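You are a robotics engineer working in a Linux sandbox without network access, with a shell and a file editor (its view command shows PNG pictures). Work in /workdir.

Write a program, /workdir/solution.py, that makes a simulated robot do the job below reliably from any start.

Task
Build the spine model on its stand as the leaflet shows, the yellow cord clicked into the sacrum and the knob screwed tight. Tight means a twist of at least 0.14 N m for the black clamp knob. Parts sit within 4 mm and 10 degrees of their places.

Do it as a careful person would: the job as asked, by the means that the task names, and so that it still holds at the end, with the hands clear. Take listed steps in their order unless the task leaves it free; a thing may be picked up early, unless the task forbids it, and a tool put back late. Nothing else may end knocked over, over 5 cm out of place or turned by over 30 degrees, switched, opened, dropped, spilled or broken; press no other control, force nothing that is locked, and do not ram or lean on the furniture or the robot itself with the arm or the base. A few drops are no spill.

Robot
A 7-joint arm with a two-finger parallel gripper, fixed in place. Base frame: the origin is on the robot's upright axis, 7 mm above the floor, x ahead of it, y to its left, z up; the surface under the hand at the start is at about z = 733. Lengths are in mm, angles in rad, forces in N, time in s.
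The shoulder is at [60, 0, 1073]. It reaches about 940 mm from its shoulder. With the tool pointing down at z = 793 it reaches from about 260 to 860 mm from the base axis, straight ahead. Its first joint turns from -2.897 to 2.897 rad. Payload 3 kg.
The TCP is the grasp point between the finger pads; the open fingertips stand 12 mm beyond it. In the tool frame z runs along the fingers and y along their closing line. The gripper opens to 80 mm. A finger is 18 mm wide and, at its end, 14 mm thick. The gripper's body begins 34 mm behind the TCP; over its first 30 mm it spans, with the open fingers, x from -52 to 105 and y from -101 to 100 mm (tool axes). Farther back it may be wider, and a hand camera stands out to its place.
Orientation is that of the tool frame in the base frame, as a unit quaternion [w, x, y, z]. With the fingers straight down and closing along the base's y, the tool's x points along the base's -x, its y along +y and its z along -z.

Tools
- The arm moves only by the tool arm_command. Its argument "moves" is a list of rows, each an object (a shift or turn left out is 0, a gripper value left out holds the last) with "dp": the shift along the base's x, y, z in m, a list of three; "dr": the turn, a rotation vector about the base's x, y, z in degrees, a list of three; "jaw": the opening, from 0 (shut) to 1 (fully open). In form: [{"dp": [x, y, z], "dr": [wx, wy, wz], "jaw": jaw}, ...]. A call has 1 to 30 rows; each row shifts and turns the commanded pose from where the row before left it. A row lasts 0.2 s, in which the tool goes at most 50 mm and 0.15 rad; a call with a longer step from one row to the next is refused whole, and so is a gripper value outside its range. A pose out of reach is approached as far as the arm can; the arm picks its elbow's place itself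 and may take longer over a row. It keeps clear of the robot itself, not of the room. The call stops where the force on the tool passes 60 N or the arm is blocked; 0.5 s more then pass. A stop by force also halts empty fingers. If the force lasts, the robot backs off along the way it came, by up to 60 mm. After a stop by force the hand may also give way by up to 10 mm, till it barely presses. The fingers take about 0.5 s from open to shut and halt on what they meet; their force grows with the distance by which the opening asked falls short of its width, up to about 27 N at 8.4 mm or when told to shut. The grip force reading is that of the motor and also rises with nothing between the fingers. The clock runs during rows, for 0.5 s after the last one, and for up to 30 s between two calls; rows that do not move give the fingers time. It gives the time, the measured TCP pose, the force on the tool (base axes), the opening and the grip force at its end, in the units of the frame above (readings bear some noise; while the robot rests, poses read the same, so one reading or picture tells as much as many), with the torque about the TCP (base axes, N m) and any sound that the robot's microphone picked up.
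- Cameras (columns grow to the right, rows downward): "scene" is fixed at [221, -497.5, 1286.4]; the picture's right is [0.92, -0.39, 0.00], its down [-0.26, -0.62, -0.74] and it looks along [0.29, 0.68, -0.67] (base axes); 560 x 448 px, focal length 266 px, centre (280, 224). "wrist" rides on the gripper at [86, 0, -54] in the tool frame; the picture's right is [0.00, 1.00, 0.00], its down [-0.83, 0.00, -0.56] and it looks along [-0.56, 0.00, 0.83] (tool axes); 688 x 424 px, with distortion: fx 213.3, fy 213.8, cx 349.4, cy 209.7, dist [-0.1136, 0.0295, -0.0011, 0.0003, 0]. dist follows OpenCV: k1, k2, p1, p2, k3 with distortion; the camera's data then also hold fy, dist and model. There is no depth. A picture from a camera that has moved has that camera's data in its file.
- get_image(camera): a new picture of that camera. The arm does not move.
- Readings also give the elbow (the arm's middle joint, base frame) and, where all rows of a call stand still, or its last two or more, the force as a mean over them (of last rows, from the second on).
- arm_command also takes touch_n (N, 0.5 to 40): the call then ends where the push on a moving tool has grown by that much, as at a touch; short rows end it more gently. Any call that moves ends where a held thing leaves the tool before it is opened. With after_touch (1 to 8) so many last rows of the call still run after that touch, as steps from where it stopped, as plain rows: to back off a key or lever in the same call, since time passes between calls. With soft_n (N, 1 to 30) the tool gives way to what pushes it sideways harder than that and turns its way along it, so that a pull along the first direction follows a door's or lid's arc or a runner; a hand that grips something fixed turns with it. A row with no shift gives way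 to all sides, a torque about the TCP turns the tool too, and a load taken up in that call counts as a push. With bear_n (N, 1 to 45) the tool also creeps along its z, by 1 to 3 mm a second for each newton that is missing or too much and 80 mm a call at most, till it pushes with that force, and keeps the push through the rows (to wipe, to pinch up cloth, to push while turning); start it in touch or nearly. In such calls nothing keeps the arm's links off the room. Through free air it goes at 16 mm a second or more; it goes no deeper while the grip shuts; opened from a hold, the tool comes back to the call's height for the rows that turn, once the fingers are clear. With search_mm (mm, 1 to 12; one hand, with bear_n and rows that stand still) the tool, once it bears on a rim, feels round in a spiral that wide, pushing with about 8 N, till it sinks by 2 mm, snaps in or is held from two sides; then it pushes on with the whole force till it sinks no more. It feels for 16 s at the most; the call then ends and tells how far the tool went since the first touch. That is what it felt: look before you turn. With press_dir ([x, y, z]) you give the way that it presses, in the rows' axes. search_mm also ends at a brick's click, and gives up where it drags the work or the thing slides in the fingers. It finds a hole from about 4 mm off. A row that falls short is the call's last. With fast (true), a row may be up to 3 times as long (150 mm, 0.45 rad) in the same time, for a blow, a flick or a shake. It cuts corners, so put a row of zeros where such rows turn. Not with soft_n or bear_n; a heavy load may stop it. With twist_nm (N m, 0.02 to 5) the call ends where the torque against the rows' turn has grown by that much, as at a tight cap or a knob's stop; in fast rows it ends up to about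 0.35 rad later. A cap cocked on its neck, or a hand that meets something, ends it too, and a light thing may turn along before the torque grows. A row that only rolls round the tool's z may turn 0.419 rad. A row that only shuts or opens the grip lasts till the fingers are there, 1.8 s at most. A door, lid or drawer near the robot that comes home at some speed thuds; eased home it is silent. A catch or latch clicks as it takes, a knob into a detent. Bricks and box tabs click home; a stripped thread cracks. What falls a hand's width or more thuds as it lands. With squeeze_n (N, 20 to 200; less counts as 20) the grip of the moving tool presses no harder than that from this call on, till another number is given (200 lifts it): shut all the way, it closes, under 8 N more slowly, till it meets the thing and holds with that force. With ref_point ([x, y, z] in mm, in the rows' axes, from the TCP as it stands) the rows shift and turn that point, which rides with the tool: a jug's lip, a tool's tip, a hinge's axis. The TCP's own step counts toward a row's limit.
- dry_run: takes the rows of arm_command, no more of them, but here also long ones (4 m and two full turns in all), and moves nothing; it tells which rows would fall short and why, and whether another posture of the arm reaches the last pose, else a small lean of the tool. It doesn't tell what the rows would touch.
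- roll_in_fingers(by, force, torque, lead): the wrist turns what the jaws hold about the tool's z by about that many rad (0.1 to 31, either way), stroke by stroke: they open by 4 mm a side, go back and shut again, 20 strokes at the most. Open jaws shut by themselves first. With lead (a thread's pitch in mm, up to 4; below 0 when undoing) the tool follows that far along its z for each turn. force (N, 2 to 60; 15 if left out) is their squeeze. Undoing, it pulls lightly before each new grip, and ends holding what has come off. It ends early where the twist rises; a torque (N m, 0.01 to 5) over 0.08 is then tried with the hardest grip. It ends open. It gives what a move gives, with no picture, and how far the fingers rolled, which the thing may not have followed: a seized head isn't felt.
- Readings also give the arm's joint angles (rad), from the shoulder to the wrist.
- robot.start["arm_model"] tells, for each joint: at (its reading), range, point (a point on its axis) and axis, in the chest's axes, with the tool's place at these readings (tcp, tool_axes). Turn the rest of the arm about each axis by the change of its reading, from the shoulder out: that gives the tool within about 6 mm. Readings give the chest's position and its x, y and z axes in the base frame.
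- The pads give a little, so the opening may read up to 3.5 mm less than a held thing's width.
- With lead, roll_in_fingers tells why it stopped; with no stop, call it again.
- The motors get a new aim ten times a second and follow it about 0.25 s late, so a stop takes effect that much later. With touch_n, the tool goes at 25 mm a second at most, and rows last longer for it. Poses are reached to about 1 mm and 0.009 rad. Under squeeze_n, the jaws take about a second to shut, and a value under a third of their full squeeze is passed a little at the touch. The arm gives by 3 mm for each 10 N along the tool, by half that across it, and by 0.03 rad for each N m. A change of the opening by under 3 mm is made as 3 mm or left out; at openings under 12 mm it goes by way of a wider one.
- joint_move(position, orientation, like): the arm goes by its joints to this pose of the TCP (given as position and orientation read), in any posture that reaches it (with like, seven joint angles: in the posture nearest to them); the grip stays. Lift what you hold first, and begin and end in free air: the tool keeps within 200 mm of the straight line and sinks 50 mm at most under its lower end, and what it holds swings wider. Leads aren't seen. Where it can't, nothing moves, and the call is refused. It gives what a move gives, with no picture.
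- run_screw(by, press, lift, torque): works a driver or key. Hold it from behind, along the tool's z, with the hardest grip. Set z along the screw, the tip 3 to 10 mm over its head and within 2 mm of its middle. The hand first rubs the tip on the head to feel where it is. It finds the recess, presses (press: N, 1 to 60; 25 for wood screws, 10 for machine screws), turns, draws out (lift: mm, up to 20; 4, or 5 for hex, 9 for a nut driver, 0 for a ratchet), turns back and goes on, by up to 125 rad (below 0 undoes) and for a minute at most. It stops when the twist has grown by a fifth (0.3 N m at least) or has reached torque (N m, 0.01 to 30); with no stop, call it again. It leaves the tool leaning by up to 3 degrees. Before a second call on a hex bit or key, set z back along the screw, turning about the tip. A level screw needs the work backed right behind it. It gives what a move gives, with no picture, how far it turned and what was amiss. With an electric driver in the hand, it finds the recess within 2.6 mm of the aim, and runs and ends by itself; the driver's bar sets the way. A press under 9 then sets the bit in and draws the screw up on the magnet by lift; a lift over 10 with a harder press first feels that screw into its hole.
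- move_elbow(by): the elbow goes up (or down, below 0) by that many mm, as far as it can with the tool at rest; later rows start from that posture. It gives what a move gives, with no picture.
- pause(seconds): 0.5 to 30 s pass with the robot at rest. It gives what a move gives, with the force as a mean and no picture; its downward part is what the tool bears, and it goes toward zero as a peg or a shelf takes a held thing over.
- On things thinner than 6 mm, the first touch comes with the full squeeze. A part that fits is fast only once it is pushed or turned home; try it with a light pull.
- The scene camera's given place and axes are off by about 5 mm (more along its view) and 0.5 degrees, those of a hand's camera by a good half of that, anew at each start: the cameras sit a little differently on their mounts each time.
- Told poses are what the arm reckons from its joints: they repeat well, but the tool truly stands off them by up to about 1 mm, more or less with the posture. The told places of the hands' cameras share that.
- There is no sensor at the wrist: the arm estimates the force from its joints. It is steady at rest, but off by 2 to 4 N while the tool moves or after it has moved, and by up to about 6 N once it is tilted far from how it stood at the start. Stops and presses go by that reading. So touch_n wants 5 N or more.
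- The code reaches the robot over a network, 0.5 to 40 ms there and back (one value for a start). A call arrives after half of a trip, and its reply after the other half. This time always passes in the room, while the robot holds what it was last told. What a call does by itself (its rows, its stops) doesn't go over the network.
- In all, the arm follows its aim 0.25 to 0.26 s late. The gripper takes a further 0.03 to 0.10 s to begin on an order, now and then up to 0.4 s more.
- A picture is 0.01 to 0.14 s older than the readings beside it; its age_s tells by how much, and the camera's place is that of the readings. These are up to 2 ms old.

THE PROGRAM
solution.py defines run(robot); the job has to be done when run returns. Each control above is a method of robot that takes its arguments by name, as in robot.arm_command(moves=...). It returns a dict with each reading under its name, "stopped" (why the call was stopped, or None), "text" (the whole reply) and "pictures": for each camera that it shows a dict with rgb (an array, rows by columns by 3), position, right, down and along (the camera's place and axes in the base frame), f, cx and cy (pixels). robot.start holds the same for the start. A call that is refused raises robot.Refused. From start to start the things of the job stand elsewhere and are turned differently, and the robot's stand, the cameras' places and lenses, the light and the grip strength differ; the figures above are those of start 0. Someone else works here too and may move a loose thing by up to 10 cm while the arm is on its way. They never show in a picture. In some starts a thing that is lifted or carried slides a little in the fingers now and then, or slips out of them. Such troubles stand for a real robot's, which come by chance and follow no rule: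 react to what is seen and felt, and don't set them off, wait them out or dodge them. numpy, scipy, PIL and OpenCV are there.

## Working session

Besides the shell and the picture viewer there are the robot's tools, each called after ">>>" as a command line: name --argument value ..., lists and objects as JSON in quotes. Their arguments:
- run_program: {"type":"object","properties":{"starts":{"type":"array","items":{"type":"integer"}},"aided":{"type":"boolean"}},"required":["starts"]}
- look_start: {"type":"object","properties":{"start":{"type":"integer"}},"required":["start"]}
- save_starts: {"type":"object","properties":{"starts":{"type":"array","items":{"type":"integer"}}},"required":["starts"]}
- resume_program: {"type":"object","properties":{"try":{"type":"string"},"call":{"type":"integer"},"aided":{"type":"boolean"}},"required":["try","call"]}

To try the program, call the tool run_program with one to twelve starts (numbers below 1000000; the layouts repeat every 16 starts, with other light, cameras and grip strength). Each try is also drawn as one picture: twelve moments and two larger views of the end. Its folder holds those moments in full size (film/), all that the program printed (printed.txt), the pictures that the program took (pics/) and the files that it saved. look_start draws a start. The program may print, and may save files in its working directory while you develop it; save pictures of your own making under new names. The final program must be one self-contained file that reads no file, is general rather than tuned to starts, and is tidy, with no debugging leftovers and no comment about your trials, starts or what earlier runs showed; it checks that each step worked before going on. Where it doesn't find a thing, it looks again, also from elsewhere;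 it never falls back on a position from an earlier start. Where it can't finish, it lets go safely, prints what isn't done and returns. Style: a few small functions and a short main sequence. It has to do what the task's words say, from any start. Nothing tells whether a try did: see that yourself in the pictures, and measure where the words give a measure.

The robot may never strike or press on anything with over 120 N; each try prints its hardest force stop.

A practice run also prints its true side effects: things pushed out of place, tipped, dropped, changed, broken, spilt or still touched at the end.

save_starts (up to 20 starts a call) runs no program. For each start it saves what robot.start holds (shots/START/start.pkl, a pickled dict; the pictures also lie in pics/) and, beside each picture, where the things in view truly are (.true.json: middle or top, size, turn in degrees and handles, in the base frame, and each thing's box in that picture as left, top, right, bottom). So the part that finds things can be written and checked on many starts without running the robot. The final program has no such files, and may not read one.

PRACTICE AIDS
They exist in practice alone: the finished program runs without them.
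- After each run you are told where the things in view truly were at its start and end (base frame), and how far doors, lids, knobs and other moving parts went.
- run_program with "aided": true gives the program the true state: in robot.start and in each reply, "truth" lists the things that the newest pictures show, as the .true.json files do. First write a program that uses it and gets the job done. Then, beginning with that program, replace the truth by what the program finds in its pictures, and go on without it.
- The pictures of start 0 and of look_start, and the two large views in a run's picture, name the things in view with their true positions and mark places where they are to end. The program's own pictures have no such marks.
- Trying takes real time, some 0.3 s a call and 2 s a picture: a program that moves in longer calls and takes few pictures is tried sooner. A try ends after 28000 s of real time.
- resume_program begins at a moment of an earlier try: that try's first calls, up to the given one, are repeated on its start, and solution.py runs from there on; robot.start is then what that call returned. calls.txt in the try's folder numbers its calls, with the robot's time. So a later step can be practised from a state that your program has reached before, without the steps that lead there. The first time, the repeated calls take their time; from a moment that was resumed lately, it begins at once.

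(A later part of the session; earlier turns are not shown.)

```bash
cd /workdir && wc -l src/*.py main.py && cat src/a_head.py src/b_kin.py src/c_vis.py
```

```text
  102 src/a_head.py
  103 src/b_kin.py
  258 src/c_vis.py
   71 src/d_arm.py
  409 src/e_bench.py
  141 src/f_plan.py
  134 src/g_survey.py
  119 src/h_find.py
  303 src/i_hold.py
  282 src/j_fit.py
   13 main.py
 1935 total
"""Build the spine model: sacrum, cord, six discs and six vertebrae in turn, then the knob.

Lengths are in mm and angles in degrees (joint angles in rad). Poses are 4 x 4 matrices.
A part's frame sits in the middle of its top face, on its rod hole, with y toward the cord.
Sizes are those of the nominal kit; the kit's scale and the table's height are measured.
"""
from collections import Counter
from copy import copy
from dataclasses import dataclass, field, replace
from itertools import combinations, cycle, product

import cv2
import numpy as np
from scipy import ndimage
from scipy.optimize import least_squares
from scipy.spatial.transform import Rotation

# The leaflet's steps 2 to 16.
ORDER = ["sacrum", "cord", "grey disc", "L5", "red disc", "L4", "grey disc", "L3",
         "grey disc", "L2", "grey disc", "L1", "grey disc", "T12", "knob"]
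HEIGHT = {"sacrum": 50.0, "cord": 242.0, "disc": 10.0, "vertebra": 26.0, "knob": 18.0, "stand": 16.0}
COLOUR = {"grey disc": "grey", "red disc": "red", "cord": "yellow", "knob": "dark"}  # all else is bone
OVAL = {"grey disc": (22.7, 15.9), "red disc": (22.7, 15.9), "sacrum": (28.0, 18.5),
        "L5": (27.1, 18.0), "L4": (25.8, 17.4), "L3": (24.5, 17.0), "L2": (23.2, 16.6),
        "L1": (21.9, 16.3), "T12": (20.6, 16.0), "vertebra": (25.0, 17.0), "knob": (13.7, 13.7),
        "cord": (5.0, 5.0)}
# The vertebrae's tips as log colours against the bone: red, orange, green, blue, purple, black.
VERTEBRAE = {"L5": (0.9, 0.25), "L4": (0.45, -0.35), "L3": (-0.7, -0.3), "L2": (-0.7, 0.6),
             "L1": (0.2, 0.7), "T12": (-0.15, 0.2)}
ROD_HEIGHT, ROD_RADIUS = 294.0, 3.0
CORD_LENGTH, CORD_RADIUS, CORD_OFFSET, SOCKET_DEPTH = 230.0, 5.0, 28.0, 28.0
UP = np.array([0.0, 0.0, 1.0])


class Trouble(Exception):
    """A step did not work out."""


# ---------------------------------------------------------------- geometry

def turn(axis, degrees):
    return Rotation.from_euler(axis, degrees, degrees=True).as_matrix()


def pose_of(position, rotation):
    pose = np.eye(4)
    pose[:3, :3], pose[:3, 3] = rotation, position
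    return pose


def upright(position, yaw):
    return pose_of(position, turn("z", yaw))


def hand_pose(position, yaw, lean=0.0):
    """Fingers down, the camera looking toward yaw; a positive lean raises the camera."""
    return pose_of(position, turn("z", yaw) @ turn("y", 180 + lean))


def shifted(pose, shift):
    return pose_of(pose[:3, 3] + shift, pose[:3, :3])


def place(pose, points):
    return np.asarray(points, float) @ pose[:3, :3].T + pose[:3, 3]


def bearing(vector):
    return np.degrees(np.arctan2(vector[1], vector[0]))


def wrap(angle, period=360.0):
    return (angle + period / 2) % period - period / 2


def unit(vectors):
    return vectors / np.maximum(np.linalg.norm(vectors, axis=-1, keepdims=True), 1e-9)


def apart(a, b):
    """Horizontal distance."""
    return float(np.hypot(a[0] - b[0], a[1] - b[1]))


def circle(count):
    angles = np.arange(count) * 2 * np.pi / count
    return np.stack([np.cos(angles), np.sin(angles), 0 * angles], -1)


def difference(start, goal):
    """Shift and rotation vector from one pose to another, also for stacks of poses."""
    rotation = goal[..., :3, :3] @ np.swapaxes(start[..., :3, :3], -1, -2)
    return goal[..., :3, 3] - start[..., :3, 3], Rotation.from_matrix(rotation).as_rotvec()


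def poses_between(start, goal, count):
    shift, twist = difference(start, goal)
    return np.array([pose_of(start[:3, 3] + shift * t,
                             Rotation.from_rotvec(twist * t).as_matrix() @ start[:3, :3])
                     for t in np.linspace(0, 1, count)])


# ---------------------------------------------------------------- the arm's shape

# Per joint: link length, offset and twist, then the sign and zero of its reading.
CHAIN = [(0, 0, 0, 1, 0), (0, 0, -90, 1, 0), (0, 316, 90, 1, 0), (82.5, 0, 90, -1, 0),
         (-82.5, 384, -90, 1, 0), (0, 0, 90, -1, np.pi), (88, 207, 90, 1, np.pi)]
LINKS = [pose_of(turn("x", twist) @ [length, 0, offset], turn("x", twist))
         for length, offset, twist, _, _ in CHAIN]
# Balls (x, y, z, radius) that cover the elbow, the forearm, the wrist and the hand.
BALLS = {
    3: [(0, 0, -55, 75), (0, 0, 55, 75), (-82, 70, 0, 72)],
    4: [(0, 0, -280, 70), (0, 0, -220, 68), (0, 50, -180, 58), (0, 80, -130, 48),
        (0, 88, -90, 48), (0, 92, -50, 48), (0, 80, 0, 62), (0, 30, 0, 62)],
    5: [(0, 0, 8, 60), (45, 0, 0, 56), (88, 35, 0, 54), (88, -15, 0, 54)],
    6: [(0, 0, -175, 50), (0, 0, -135, 50), (0, -62, -122, 30),
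        (40, 0, -100, 14), (62, 0, -100, 14), (84, 0, -95, 16)]
       + [(x, y, z, radius) for y in (-8, 8) for x, z, radius in ((88, -78, 24), (84, -62, 16))]
       + [(-38, y, z, 14) for y in (-8, 8) for z in (-59, -80, -100)]
       + [(x, y, -44, 10) for x in (-9, 9) for y in range(-91, 92, 14)]
       + [(0, y, z, 19) for y in range(-84, 85, 21) for z in (-62, -82)],
}


def finger_balls(opening):
    return [(0, side * (opening / 2 + out), z, radius) for side in (-1, 1)
            for out, z, radius in ((7, 3, 9), (12, -10, 11), (18, -24, 12))]


class Chain:
    """Kinematics of the arm, for many sets of joint angles at once."""

    def __init__(self, start):
        model = start["arm_model"]
        chest = pose_of(start["chest position"], np.array(start["chest axes"]).T)
        self.shoulder = place(chest, model["point"][0])
        self.low, self.high = (np.array(model["range"]) + [0.06, -0.06]).T
        self.floor = self.shoulder[2] - 333  # the table's top, give or take a centimetre
        self.low[3] = 0.56  # the elbow stays a little short of stretched

    def frames(self, joints):
        frame, frames = upright(self.shoulder, 0), []
        for link, (*_, sign, zero), reading in zip(LINKS, CHAIN, joints.T):
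            angle = sign * reading + zero
            spin = np.tile(np.eye(4), (len(joints), 1, 1))
            spin[:, 0, 0] = spin[:, 1, 1] = np.cos(angle)
            spin[:, 1, 0], spin[:, 0, 1] = np.sin(angle), -np.sin(angle)
            frame = frame @ link @ spin
            frames.append(frame)
        return np.stack(frames, 1)

    def solve(self, joints, goals, rounds=8, swivel=1.0):
        """The joint angles nearest to the given ones at the goals, and which got there."""
        freedom, signs = np.array([1, 1, swivel, 1, 1, 1, 1])[:, None], np.array(CHAIN)[:, 3:4]
        for _ in range(rounds):
            frames = self.frames(joints)
            shift, twist = difference(frames[:, 6], goals)
            error = np.hstack([shift / 1000, twist])
            reached = np.abs(error).max(1) < 5e-4
            if reached.all():
                break
            axes, levers = frames[:, :, :3, 2] * signs, frames[:, 6:, :3, 3] - frames[:, :, :3, 3]
            effect = np.concatenate([np.cross(axes, levers / 1000), axes], -1)
            normal = np.swapaxes(effect, 1, 2) @ (freedom * effect) + 1e-6 * np.eye(6)
            step = ((freedom * effect) @ np.linalg.solve(normal, error[..., None]))[..., 0]
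            step /= np.maximum(1, np.abs(step).max(1, keepdims=True) / 0.35)
            joints = np.clip(joints + step, self.low, self.high)
        return joints, reached

    def postures(self, goal, swivels):
        """Joint angles that reach a pose, with the elbow swung aside by these amounts."""
        azimuth = np.radians(bearing(goal[:3, 3] - self.shoulder))
        roll = azimuth - np.radians(bearing(goal[:3, 1]) - 90)
        middle = (self.low[6] + self.high[6]) / 2
        roll = middle + wrap(roll - middle, 2 * np.pi)
        seeds = np.array([[azimuth - 0.7 * s, 0.5, s, 1.7, 0, 0.9, roll] for s in swivels])
        joints, reached = self.solve(seeds, goal, rounds=25, swivel=0.0)
        return joints[reached]

    def follow(self, joints, paths):
        """Joint angles along paths of poses, and which paths can be followed."""
        steps, possible = [], True
        for goals in np.swapaxes(paths, 0, 1):
            joints, reached = self.solve(joints, goals)
            possible = possible & reached
            steps.append(joints)
        return np.stack(steps, 1), possible

    def clearance(self, joints, posts, carried):
        """Per set of joint angles, the least gap to upright posts (x, y, radius, top) or from arm to table."""
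        frames = self.frames(joints)
        centres, radii = [], []
        for link, balls in BALLS.items():
            balls = np.array(balls + carried if link == 6 else balls, float)
            centres.append(np.einsum("nij,kj->nki", frames[:, link, :3, :3], balls[:, :3])
                           + frames[:, link, None, :3, 3])
            radii.append(balls[:, 3] + (8 if link < 6 else 0))
        x, y, z = np.concatenate(centres, 1).astype(np.float32).transpose(2, 0, 1)[..., None]
        posts = np.asarray(posts, np.float32)
        aside = np.maximum(np.sqrt((x - posts[:, 0]) ** 2 + (y - posts[:, 1]) ** 2) - posts[:, 2], 0)
        gaps = np.sqrt((aside ** 2 + np.maximum(z - posts[:, 3], 0) ** 2).min(-1))
        radii = np.concatenate(radii)
        return (np.where(radii > 45, np.minimum(gaps, z[..., 0] - self.floor), gaps) - radii).min(1)


# ---------------------------------------------------------------- pictures

class Picture:
    """A hand camera picture in log colours: red over green, blue over green, brightness."""

    def __init__(self, data, tool, opening, mount):
        self.data, self.tool, self.mount = data, tool, mount
        axes = np.array([data["right"], data["down"], data["along"]], float).T
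        self.told = pose_of(data["position"], axes)
        rgb = cv2.GaussianBlur(np.asarray(data["rgb"], np.float32), (0, 0), 0.6)
        self.grey = rgb.mean(-1)
        red, green, blue = np.log(rgb + 4).transpose(2, 0, 1)
        self.colour = np.dstack([red - green, blue - green, (red + green + blue) / 3])
        self.rgb = rgb
        self.free = np.ones_like(self.grey)  # 0 where the view is blocked
        self.hide_hand(opening)

    @property
    def camera(self):
        """The camera's pose, corrected by the error of its mount as far as it is known."""
        return self.told @ self.mount

    def hide(self, corners):
        cv2.fillConvexPoly(self.free, cv2.convexHull(self.project(corners).astype(np.int32)), 0)

    def hide_hand(self, opening):
        self.free[int(self.project(place(self.tool, [20, 0, -31]))[1]):] = 0
        for side in (-1, 1):
            self.hide(place(self.tool, [(x, side * (opening / 2 + out), z) for x in (-13, 13)
                                        for out, z in ((-2, 15), (19, 15), (36, -15), (36, -34), (-2, -34))]))

    def without(self, posts, level):
        """A copy that leaves out upright posts (x, y, radius, top) as far as they stand over a level."""
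        other = copy(self)
        other.free = self.free.copy()
        for x, y, radius, top in posts:
            if top > level + 8:
                other.hide(np.vstack([circle(8) * (radius + 2) + [x, y, z] for z in np.linspace(level, top, 6)]))
        return other

    def project(self, points):
        camera, data = self.camera, self.data
        local = (np.asarray(points, float) - camera[:3, 3]) @ camera[:3, :3]
        x, y = np.moveaxis(np.clip(local[..., :2] / np.maximum(local[..., 2:], 1), -4, 4), -1, 0)
        k1, k2, p1, p2, k3 = data["dist"]
        r2 = x * x + y * y
        gain = 1 + r2 * (k1 + r2 * (k2 + r2 * k3))
        u = x * gain + 2 * p1 * x * y + p2 * (r2 + 2 * x * x)
        v = y * gain + 2 * p2 * x * y + p1 * (r2 + 2 * y * y)
        return np.stack([data["f"] * u + data["cx"], data["fy"] * v + data["cy"]], -1)

    def rays(self, mask):
        """Directions in the room of a few hundred of a mask's pixels."""
        data, pixels = self.data, np.argwhere(mask * self.free)[:, None, ::-1] * 1.0
        if not len(pixels):
            return np.empty((0, 3))
        lens = np.array([[data["f"], 0, data["cx"]], [0, data["fy"], data["cy"]], [0, 0, 1]])
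        flat = cv2.undistortPointsIter(pixels[::1 + len(pixels) // 900], lens, np.array(data["dist"]),
                                       None, None, (cv2.TERM_CRITERIA_COUNT, 30, 0))
        return unit(np.insert(flat[:, 0], 2, 1, axis=1) @ self.camera[:3, :3].T)

    def sample(self, image, points):
        """An image's values at rows of points in the room, and which of those are in view."""
        pixels = self.project(points).astype(np.float32)
        values = cv2.remap(image, pixels, None, cv2.INTER_CUBIC, borderMode=cv2.BORDER_REPLICATE)
        return values, cv2.remap(self.free, pixels, None, cv2.INTER_NEAREST) > 0


class Grid:
    """A level square of points, to look at pictures from straight above."""

    def __init__(self, centre, half, step):
        self.step = step
        ticks = np.arange(-round(half / step), round(half / step) + 1) * step
        x, y = np.meshgrid(ticks, ticks)
        self.points = np.dstack([x, y, 0 * x]) + centre
        self.radius = np.hypot(x, y)

    def merge(self, pictures, images, favour=8):
        """The mean of one image per picture, in favour of the steepest views."""
        total, weights = 0.0, 1e-9
        for picture, image in zip(pictures, images):
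            values, seen = picture.sample(image.astype(np.float32), self.points)
            weight = seen * np.abs(unit(picture.camera[:3, 3] - self.points)[..., 2]) ** favour
            total, weights = total + values * weight, weights + weight
        return total / weights

    def ring_mean(self, values, inner, outer):
        """At each point, the mean of the values between two distances from it."""
        distance = Grid(np.zeros(3), outer, self.step).radius
        ring = (distance >= inner) & (distance < outer)
        return cv2.filter2D(values, -1, ring / ring.sum())


def colour_mask(picture, table, name, shade=0.12):
    """Where a picture has the named colour; colours are judged against the table's."""
    red, blue, light = (picture.colour - table).transpose(2, 0, 1)
    tinted = np.hypot(cv2.blur(red, (3, 3)), cv2.blur(blue, (3, 3))) > 0.085
    if name == "table":
        return ~tinted
    bare = (~tinted * picture.free).astype(np.float32)
    light = light - (cv2.blur(light * bare, (121, 121)) + 1e-3 * np.median(light)) / (
        cv2.blur(bare, (121, 121)) + 1e-3)
    masks = {"bone": (red > 0.12) & (red < 0.5) & (red - blue > 0.07) & (blue > -0.3) & (light > -shade),
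             "grey": (blue > 0.065) & (blue - red > 0.02) & (light > -shade),
             "red": (red > 0.55) & (blue > -0.3),
             "yellow": (blue < -0.4) & (red > 0.12) & (red < 0.6),
             "dark": (light < -0.15) & (red + blue - light > 0.35) & (red < 0.4)}
    return masks[name]


def filled(mask, area):
    """The mask without its holes of less than that many cells."""
    labels, _ = ndimage.label(~mask)
    return mask | (np.bincount(labels.ravel()) < area)[labels]


def largest(mask):
    labels, count = ndimage.label(mask)
    if not count:
        raise Trouble("the pictures do not show what was looked for")
    return labels == 1 + np.argmax(np.bincount(labels.ravel())[1:])


def blobs(grid, mask):
    """Middle, inner radius and area of each patch that is thicker than a bone's spurs."""
    depth = ndimage.distance_transform_edt(filled(mask, 170 / grid.step ** 2)) * grid.step
    cores, count = ndimage.label(depth >= 9)
    distance, nearest = ndimage.distance_transform_edt(cores == 0, return_indices=True)
    labels = cores[tuple(nearest)] * (distance * grid.step < 9)
    for label in range(1, count + 1):
        inside = labels == label
        radius = depth[inside].max()
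        core = inside & (depth > radius - 2.5)
        yield grid.points[core].mean(0), radius, inside.sum() * grid.step ** 2


def find_hole(picture, guess, reach, radius=3.7):
    """The middle of the dark hole in a level face near the guess, or None."""
    grid = Grid(guess, reach + radius + 6, 0.25)
    grey, seen = picture.sample(picture.grey, grid.points)
    inner = grid.ring_mean(grey, 0, radius - 0.7)
    outer, square = (grid.ring_mean(image, radius + 1, radius + 4) for image in (grey, grey ** 2))
    score = (outer - inner - np.sqrt(np.maximum(square - outer ** 2, 0))) / (outer + 1)
    best = np.unravel_index(np.argmax(score * seen * (grid.radius <= reach)), score.shape)
    if score[best] < 0.08 or not seen[best] or grid.radius[best] > reach:
        return None
    darkness = np.clip(((outer[best] - grey) / (outer[best] - inner[best]) - 0.3) / 0.3, 0, 1)
    centre = grid.points[best]
    for _ in range(3):
        weight = darkness * (np.linalg.norm(grid.points - centre, axis=-1) < radius + 1.3)
        centre = np.tensordot(weight, grid.points, 2) / weight.sum()
    return centre


def edge_profiles(picture, points, normals, offsets):
    """How sharply the colour changes at these offsets across an outline; 0 where hidden."""
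    lines = points[:, None] + normals[:, None] * np.asarray(offsets)[:, None]
    per_mm = np.linalg.norm(picture.project(points + normals) - picture.project(points), axis=-1)
    half = (normals * 0.7 / np.maximum(per_mm, 0.1)[:, None])[:, None]
    (inner, seen), (outer, also) = (picture.sample(picture.rgb, lines + s * half) for s in (-1, 1))
    return np.linalg.norm(inner - outer, axis=-1) * (seen & also).all(1, keepdims=True)


def outline_score(pictures, model, values):
    """How much of an edge there is, on average, along a model's outline."""
    return np.mean([np.sqrt(edge_profiles(picture, *model(values, picture), [0.0])).mean()
                    for picture in pictures])


def fit_outline(pictures, model, values, free, reaches=(3.0, 1.5, 1.0)):
    """Adjust the free values till the model's outline lies on the edges in the pictures.

    Returns the values and the share of the visible outline that found its edge."""
    values = np.array(values, float)

    def changed(numbers):
        trial = values.copy()
        trial[free] = numbers
        return trial

    def misses(numbers):
        return np.concatenate([
            ((picture.project(model(changed(numbers), picture)[0]) - pixels) * across).sum(1)[found]
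            for picture, (pixels, across, found, _) in zip(pictures, edges)])

    for reach in reaches:
        edges = [nearest_edges(picture, *model(values, picture), reach) for picture in pictures]
        if sum(found.sum() for _, _, found, _ in edges) < 12:
            return values, 0.0
        result = least_squares(misses, values[free], loss="cauchy", f_scale=0.4, x_scale="jac",
                               max_nfev=12)
        values = changed(result.x)
    return values, (np.abs(result.fun) < 0.8).sum() / sum(seen.sum() for *_, seen in edges)


def nearest_edges(picture, points, normals, reach):
    """The strongest edge across each point of an outline, as pixels and pixel normals."""
    pixel_size = np.linalg.norm(points - picture.camera[:3, 3], axis=1).min() / picture.data["f"]
    offsets = np.linspace(-1, 1, 41) * max(reach, 1.5 * pixel_size)
    profiles = ndimage.gaussian_filter1d(edge_profiles(picture, points, normals, offsets), 1.5)
    best, seen = profiles.argmax(1), profiles.max(1) > 0
    found = (profiles.max(1) > 4) & (best > 0) & (best < len(offsets) - 1)
    along = np.gradient(picture.project(points), axis=0)
    return (picture.project(points + normals * offsets[best, None]),
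            unit(along[:, ::-1] * [1, -1]), found, seen)


def flat_model(points, normals, height=0.0):
    """A level outline, its near side that much lower; values: x, y, z, yaw and scale."""
    def model(values, picture):
        pose = upright(values[:3], values[3])
        rim, outward = place(pose, points * values[4]), normals @ pose[:3, :3].T
        near = ((picture.camera[:3, 3] - rim) * outward).sum(1) > 0
        return rim - np.outer(near, UP) * height * values[4], outward
    return model


def oval_model(name, height=0.0):
    """A part's top face or, given its height, its silhouette, which is all that the black knob shows."""
    wide, deep = OVAL[name]
    return flat_model(circle(72) * [wide, deep, 0], unit(circle(72) * [deep, wide, 0]),
                      HEIGHT[name] if name == "knob" else height)


def plate_model():
    """The stand's rounded plate, about the foot of its rod."""
    rim = circle(120) * 110
    core = np.clip(rim, [-50, -45, 0], [50, 45, 0])
    return flat_model(core + 25 * unit(rim - core) + [0, 10, 0], unit(rim - core), 13.0)


def pole_model(radius, depths):
    """A pole's end and its flanks at these depths; values: its tip, and its two slopes."""
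    def model(values, picture):
        axis = values[:3] - np.outer(depths, [values[3], values[4], 1.0])
        facing = turn("z", bearing(values[:3] - picture.camera[:3, 3]) - 90)
        side, end = np.tile(facing[:, 0], (len(depths), 1)), circle(24)[2:11] @ facing.T
        return (np.vstack([axis[::-1] + radius * side, values[:3] + 2.5 * end, axis - radius * side]),
                np.vstack([side, end, -side]))
    return model


def best_fit(pictures, model, trials):
    return max(map(np.array, trials), key=lambda values: outline_score(pictures, model, values))


def fit_pole(pictures, guess, radius, depths, free):
    """The tip and slopes of the pole that ends near the guess, and the share of edges found."""
    model, end = pole_model(radius, depths), pole_model(radius, [])
    values = best_fit(pictures, model, ([*at, 0, 0] for at in Grid(guess, 8, 0.8).points.reshape(-1, 3)))
    values, _ = fit_outline(pictures, model, values, free, (1.5, 1.0))
    levels = np.arange(-7, 12.1, 0.25)
    scores = np.array([outline_score(pictures, end, values + [0, 0, z, 0, 0]) for z in levels])
    values[2] += levels[np.argmax(scores[:-20] - np.maximum(scores[10:-10], scores[20:]))]
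    return fit_outline(pictures, model, values, free, (0.8,))
```

```bash
cd /workdir && cat src/d_arm.py src/f_plan.py
```

```text
# ---------------------------------------------------------------- the robot

class Arm:
    """The robot's controls, with its newest readings."""

    def __init__(self, robot):
        self.robot, self.chain = robot, Chain(robot.start)
        self.mount, self.sounds = np.eye(4), ""
        self.load = []  # balls that cover the held part
        self.note(robot.start)

    def note(self, reply):
        w, x, y, z = reply["orientation"]
        self.pose = pose_of(reply["position"], Rotation.from_quat([x, y, z, w]).as_matrix())
        self.joints, self.opening = np.array(reply["joint angles"]), reply["gripper_width"]
        self.sounds += str(reply.get("heard", ""))
        self.reply = reply
        return reply

    def send(self, rows, **options):
        return self.note(self.robot.arm_command(moves=rows, **options))

    def line(self, goal, step=40.0, radians=0.14, **options):
        """Move straight to a pose, so far each row; tells whether nothing stopped the move."""
        shift, twist = difference(self.pose, goal)
        count = 1 + int(max(np.linalg.norm(shift) / step, np.linalg.norm(twist) / radians))
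        row = {"dp": (shift / count / 1000).tolist(), "dr": np.degrees(twist / count).tolist()}
        return not any(self.send([row] * min(30, count - done), **options)["stopped"]
                       for done in range(0, count, 30))

    def shift(self, by, step=40.0, **options):
        return self.line(shifted(self.pose, by), step, **options)

    def settle(self, goal, point=(0, 0, 0), within=0.35, rounds=5):
        """Bring a point that rides with the tool exactly over its place at the goal."""
        self.line(goal, 20)
        for done in range(rounds):
            miss = (place(goal, point) - place(self.pose, point)) * [1, 1, done < 2]
            askew = np.degrees(np.linalg.norm(difference(self.pose, goal)[1])) > 0.6
            if np.linalg.norm(miss * [1, 1, 0.5]) < within and not askew:
                break
            self.line(goal if askew else shifted(self.pose, miss))

    def swing(self, goal, joints, halvings=3):
        """Move by the joints, in shorter legs where the robot finds no way at once."""
        x, y, z, w = Rotation.from_matrix(goal[:3, :3]).as_quat().tolist()
        try:
            return not self.note(self.robot.joint_move(
                position=goal[:3, 3].tolist(), orientation=[w, x, y, z], like=joints.tolist()))["stopped"]
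        except self.robot.Refused as refusal:
            log('REFUSED', refusal, goal[:3, 3], joints)
            if not halvings:
                return self.line(goal, touch_n=12)
        half = (self.joints + joints) / 2
        via = self.chain.frames(half[None])[0, 6]
        via[2, 3] = max(via[2, 3], min(self.pose[2, 3], goal[2, 3]))
        return self.swing(via, half, halvings - 1) and self.swing(goal, joints, halvings - 1)

    def roll(self, degrees, step=23.0, **options):
        """Turn the hand clockwise about its own axis; tells whether nothing stopped it."""
        count = 1 + int(abs(degrees) / step)
        return not self.send([{"dr": (self.pose[:3, 2] * degrees / count).tolist()}] * count, **options)["stopped"]

    def jaws(self, opening):
        self.send([{"jaw": float(np.clip(opening / 80, 0, 1))}])

    def picture(self):
        data = self.robot.get_image(camera="wrist")["pictures"]["wrist"]
        return Picture(data, self.pose, self.opening, self.mount)


# ---------------------------------------------------------------- getting about

SAFE_GAP, ROOMY_GAP = 2.0, 15.0
# Where the hand may leave the table's airspace: so far toward the robot, so far to the left.
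EXITS = [[(0, 0), (60, 0), (130, 0), (220, 0)],
         [(back, side) for back in (-70, 0, 90, 200) for side in (-170, -80, 80, 170)] + [(-80, 0)]]


@dataclass
class Way:
    """Poses from low over the table up to travelling height, and the joint angles up there."""
    poses: list
    joints: np.ndarray
    cost: float


def gap_cost(gap):
    return np.inf if gap < SAFE_GAP else max(ROOMY_GAP - gap, 0) ** 2 / 30


def rise_needed(bench, pose, carried):
    """How far under travelling height the hand is; up there all that it carries clears the rod."""
    hang = max(radius - pose[2, :3] @ (x, y, z) for x, y, z, radius in carried)
    return max(bench.tip[2] + 45 + hang - pose[2, 3], 0)


def way_up(chain, bench, joints, poses, posts, opening, load=()):
    """The clearest way through these poses and on upward, from one of these postures, or None.

    The load counts only past the given poses, where it has come free."""
    posts = posts[np.hypot(*(posts[:, :2] - poses[0][:2, 3]).T) - posts[:, 2] < 650]
    fingers, given, last = finger_balls(opening), len(poses), poses[-1]
    if len(joints):
        joints = joints[chain.clearance(joints, posts, fingers) >= SAFE_GAP]
    if not len(joints):
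        return None
    carried = fingers + list(load)
    rise = rise_needed(bench, last, carried)
    radial = turn("z", bearing(last[:3, 3] - chain.shoulder))
    best = Way([], joints[0], np.inf)
    for exits in EXITS:
        shifts = [radial @ [-back, side, rise] for back, side in exits]
        paths = np.array([poses + [shifted(last, shift * (k / 16) ** 2) for k in range(2, 17)] for shift in shifts])
        steps, possible = chain.follow(np.repeat(joints, len(exits), 0), np.tile(paths, (len(joints), 1, 1, 1)))
        for index in np.flatnonzero(possible):
            cost = np.abs(steps[index, :, 2]).max() ** 2 + np.hypot(*exits[index % len(exits)]) / 300
            if cost >= best.cost:
                continue
            low = chain.clearance(steps[index, :given], posts, fingers).min()
            high = chain.clearance(steps[index, given:], posts, carried)
            cost += gap_cost(low) / 2 + gap_cost(high.min()) / 2 + gap_cost(high[3:].min())
            if cost < best.cost:
                best = Way([*poses, paths[index % len(exits), -1]], steps[index, -1], cost)
        if best.cost < 3:
            break
    return best if best.poses else None


def way_to(chain, bench, poses, posts, opening, load=()):
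    joints = chain.postures(poses[-1], (0, 0.35, -0.35, 0.8, -0.8, 1.3, -1.3))
    if len(joints):
        steps, possible = chain.follow(joints, np.tile(poses[::-1], (len(joints), 1, 1, 1)))
        joints = steps[possible, -1]
    return way_up(chain, bench, joints, poses, posts, opening, load)


def rise(arm, bench):
    """Go up to travelling height; a hand that is hemmed in first feels its way straight up."""
    while rise_needed(bench, arm.pose, finger_balls(arm.opening) + arm.load) > 3:
        way = way_up(arm.chain, bench, arm.joints[None], [arm.pose], bench.posts(), arm.opening, arm.load)
        level = arm.pose[2, 3]
        free = arm.line(way.poses[-1]) if way else arm.shift(UP * 25, 5, touch_n=20)
        if not free or arm.pose[2, 3] < level + 1:
            raise Trouble("the way up is not free")


def line_is_clear(arm, bench, poses):
    """Whether the hand can go straight to the first pose, and then on through the others."""
    path = np.array([[*poses_between(arm.pose, poses[0], 30), *poses]])
    (steps,), (possible,) = arm.chain.follow(arm.joints[None], path)
    posts, fingers = bench.posts(), finger_balls(arm.opening)
    gaps = arm.chain.clearance(steps[:30], posts, fingers + arm.load)
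    return (possible and np.abs(steps[29:, 2]).max() < 0.6
            and gaps.min() >= max(min(ROOMY_GAP, gaps[0], gaps[-1]), SAFE_GAP)
            and arm.chain.clearance(steps[30:], posts, fingers).min() >= SAFE_GAP)


def travel(arm, bench, way):
    """Go to the highest of a way's given poses: straight if that is clear, else over the top."""
    if not line_is_clear(arm, bench, way.poses[-2::-1]):
        rise(arm, bench)
        if not arm.swing(way.poses[-1], way.joints):
            raise Trouble("the arm was stopped on its way across")
    if not arm.line(way.poses[-2]):
        raise Trouble("the arm was stopped on its way")


def go_to(arm, bench, poses):
    """Go to the first of these poses that is well clear of everything; returns it, or None."""
    posts = bench.posts()
    for pose in poses:
        way = way_to(arm.chain, bench, [pose], posts, arm.opening, arm.load)
        if way and way.cost < 2:
            travel(arm, bench, way)
            return pose
    return None


def look_from(arm, bench, poses):
    return None if go_to(arm, bench, poses) is None else arm.picture()


def camera_at(position, yaw, lean):
    pose = hand_pose(position, yaw, lean)
    return shifted(pose, pose[:3, :3] @ [-86, 0, 54])


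def over(arm, point, distances):
    """Poses that put the camera straight over a point, those with the least turning first."""
    azimuth = bearing(point - arm.chain.shoulder)
    now = bearing(arm.pose[:3, 1]) - 90 - bearing(arm.pose[:3, 3] - arm.chain.shoulder)
    yaws = sorted(range(-90, 181, 45), key=lambda yaw: abs(wrap(yaw - now)) + abs(yaw) / 2)
    for distance, lean, yaw in product(distances, (20, 35), yaws):
        yield camera_at(point + UP * distance, azimuth + yaw, lean)


def look_round(arm, bench, tip, count):
    """Pictures of a pole's tip from so many sides, a quarter turn apart."""
    azimuth, pictures = bearing(tip - arm.chain.shoulder), []
    for side in (-90, 0, 90, 180)[::1 if arm.joints[6] > -0.8 else -1]:
        yaws = azimuth + side + np.array([0, 20, -20])
        pictures += filter(None, [look_from(arm, bench, (
            camera_at(tip + turn("z", yaw) @ [-45, 0, height], yaw, lean)
            for height, lean, yaw in product((75, 110, 150), (0, -12, 20), yaws)))])
        if len(pictures) == count:
            break
    if len(pictures) < 2:
        raise Trouble("there is no room to look from two sides")
    return pictures
```

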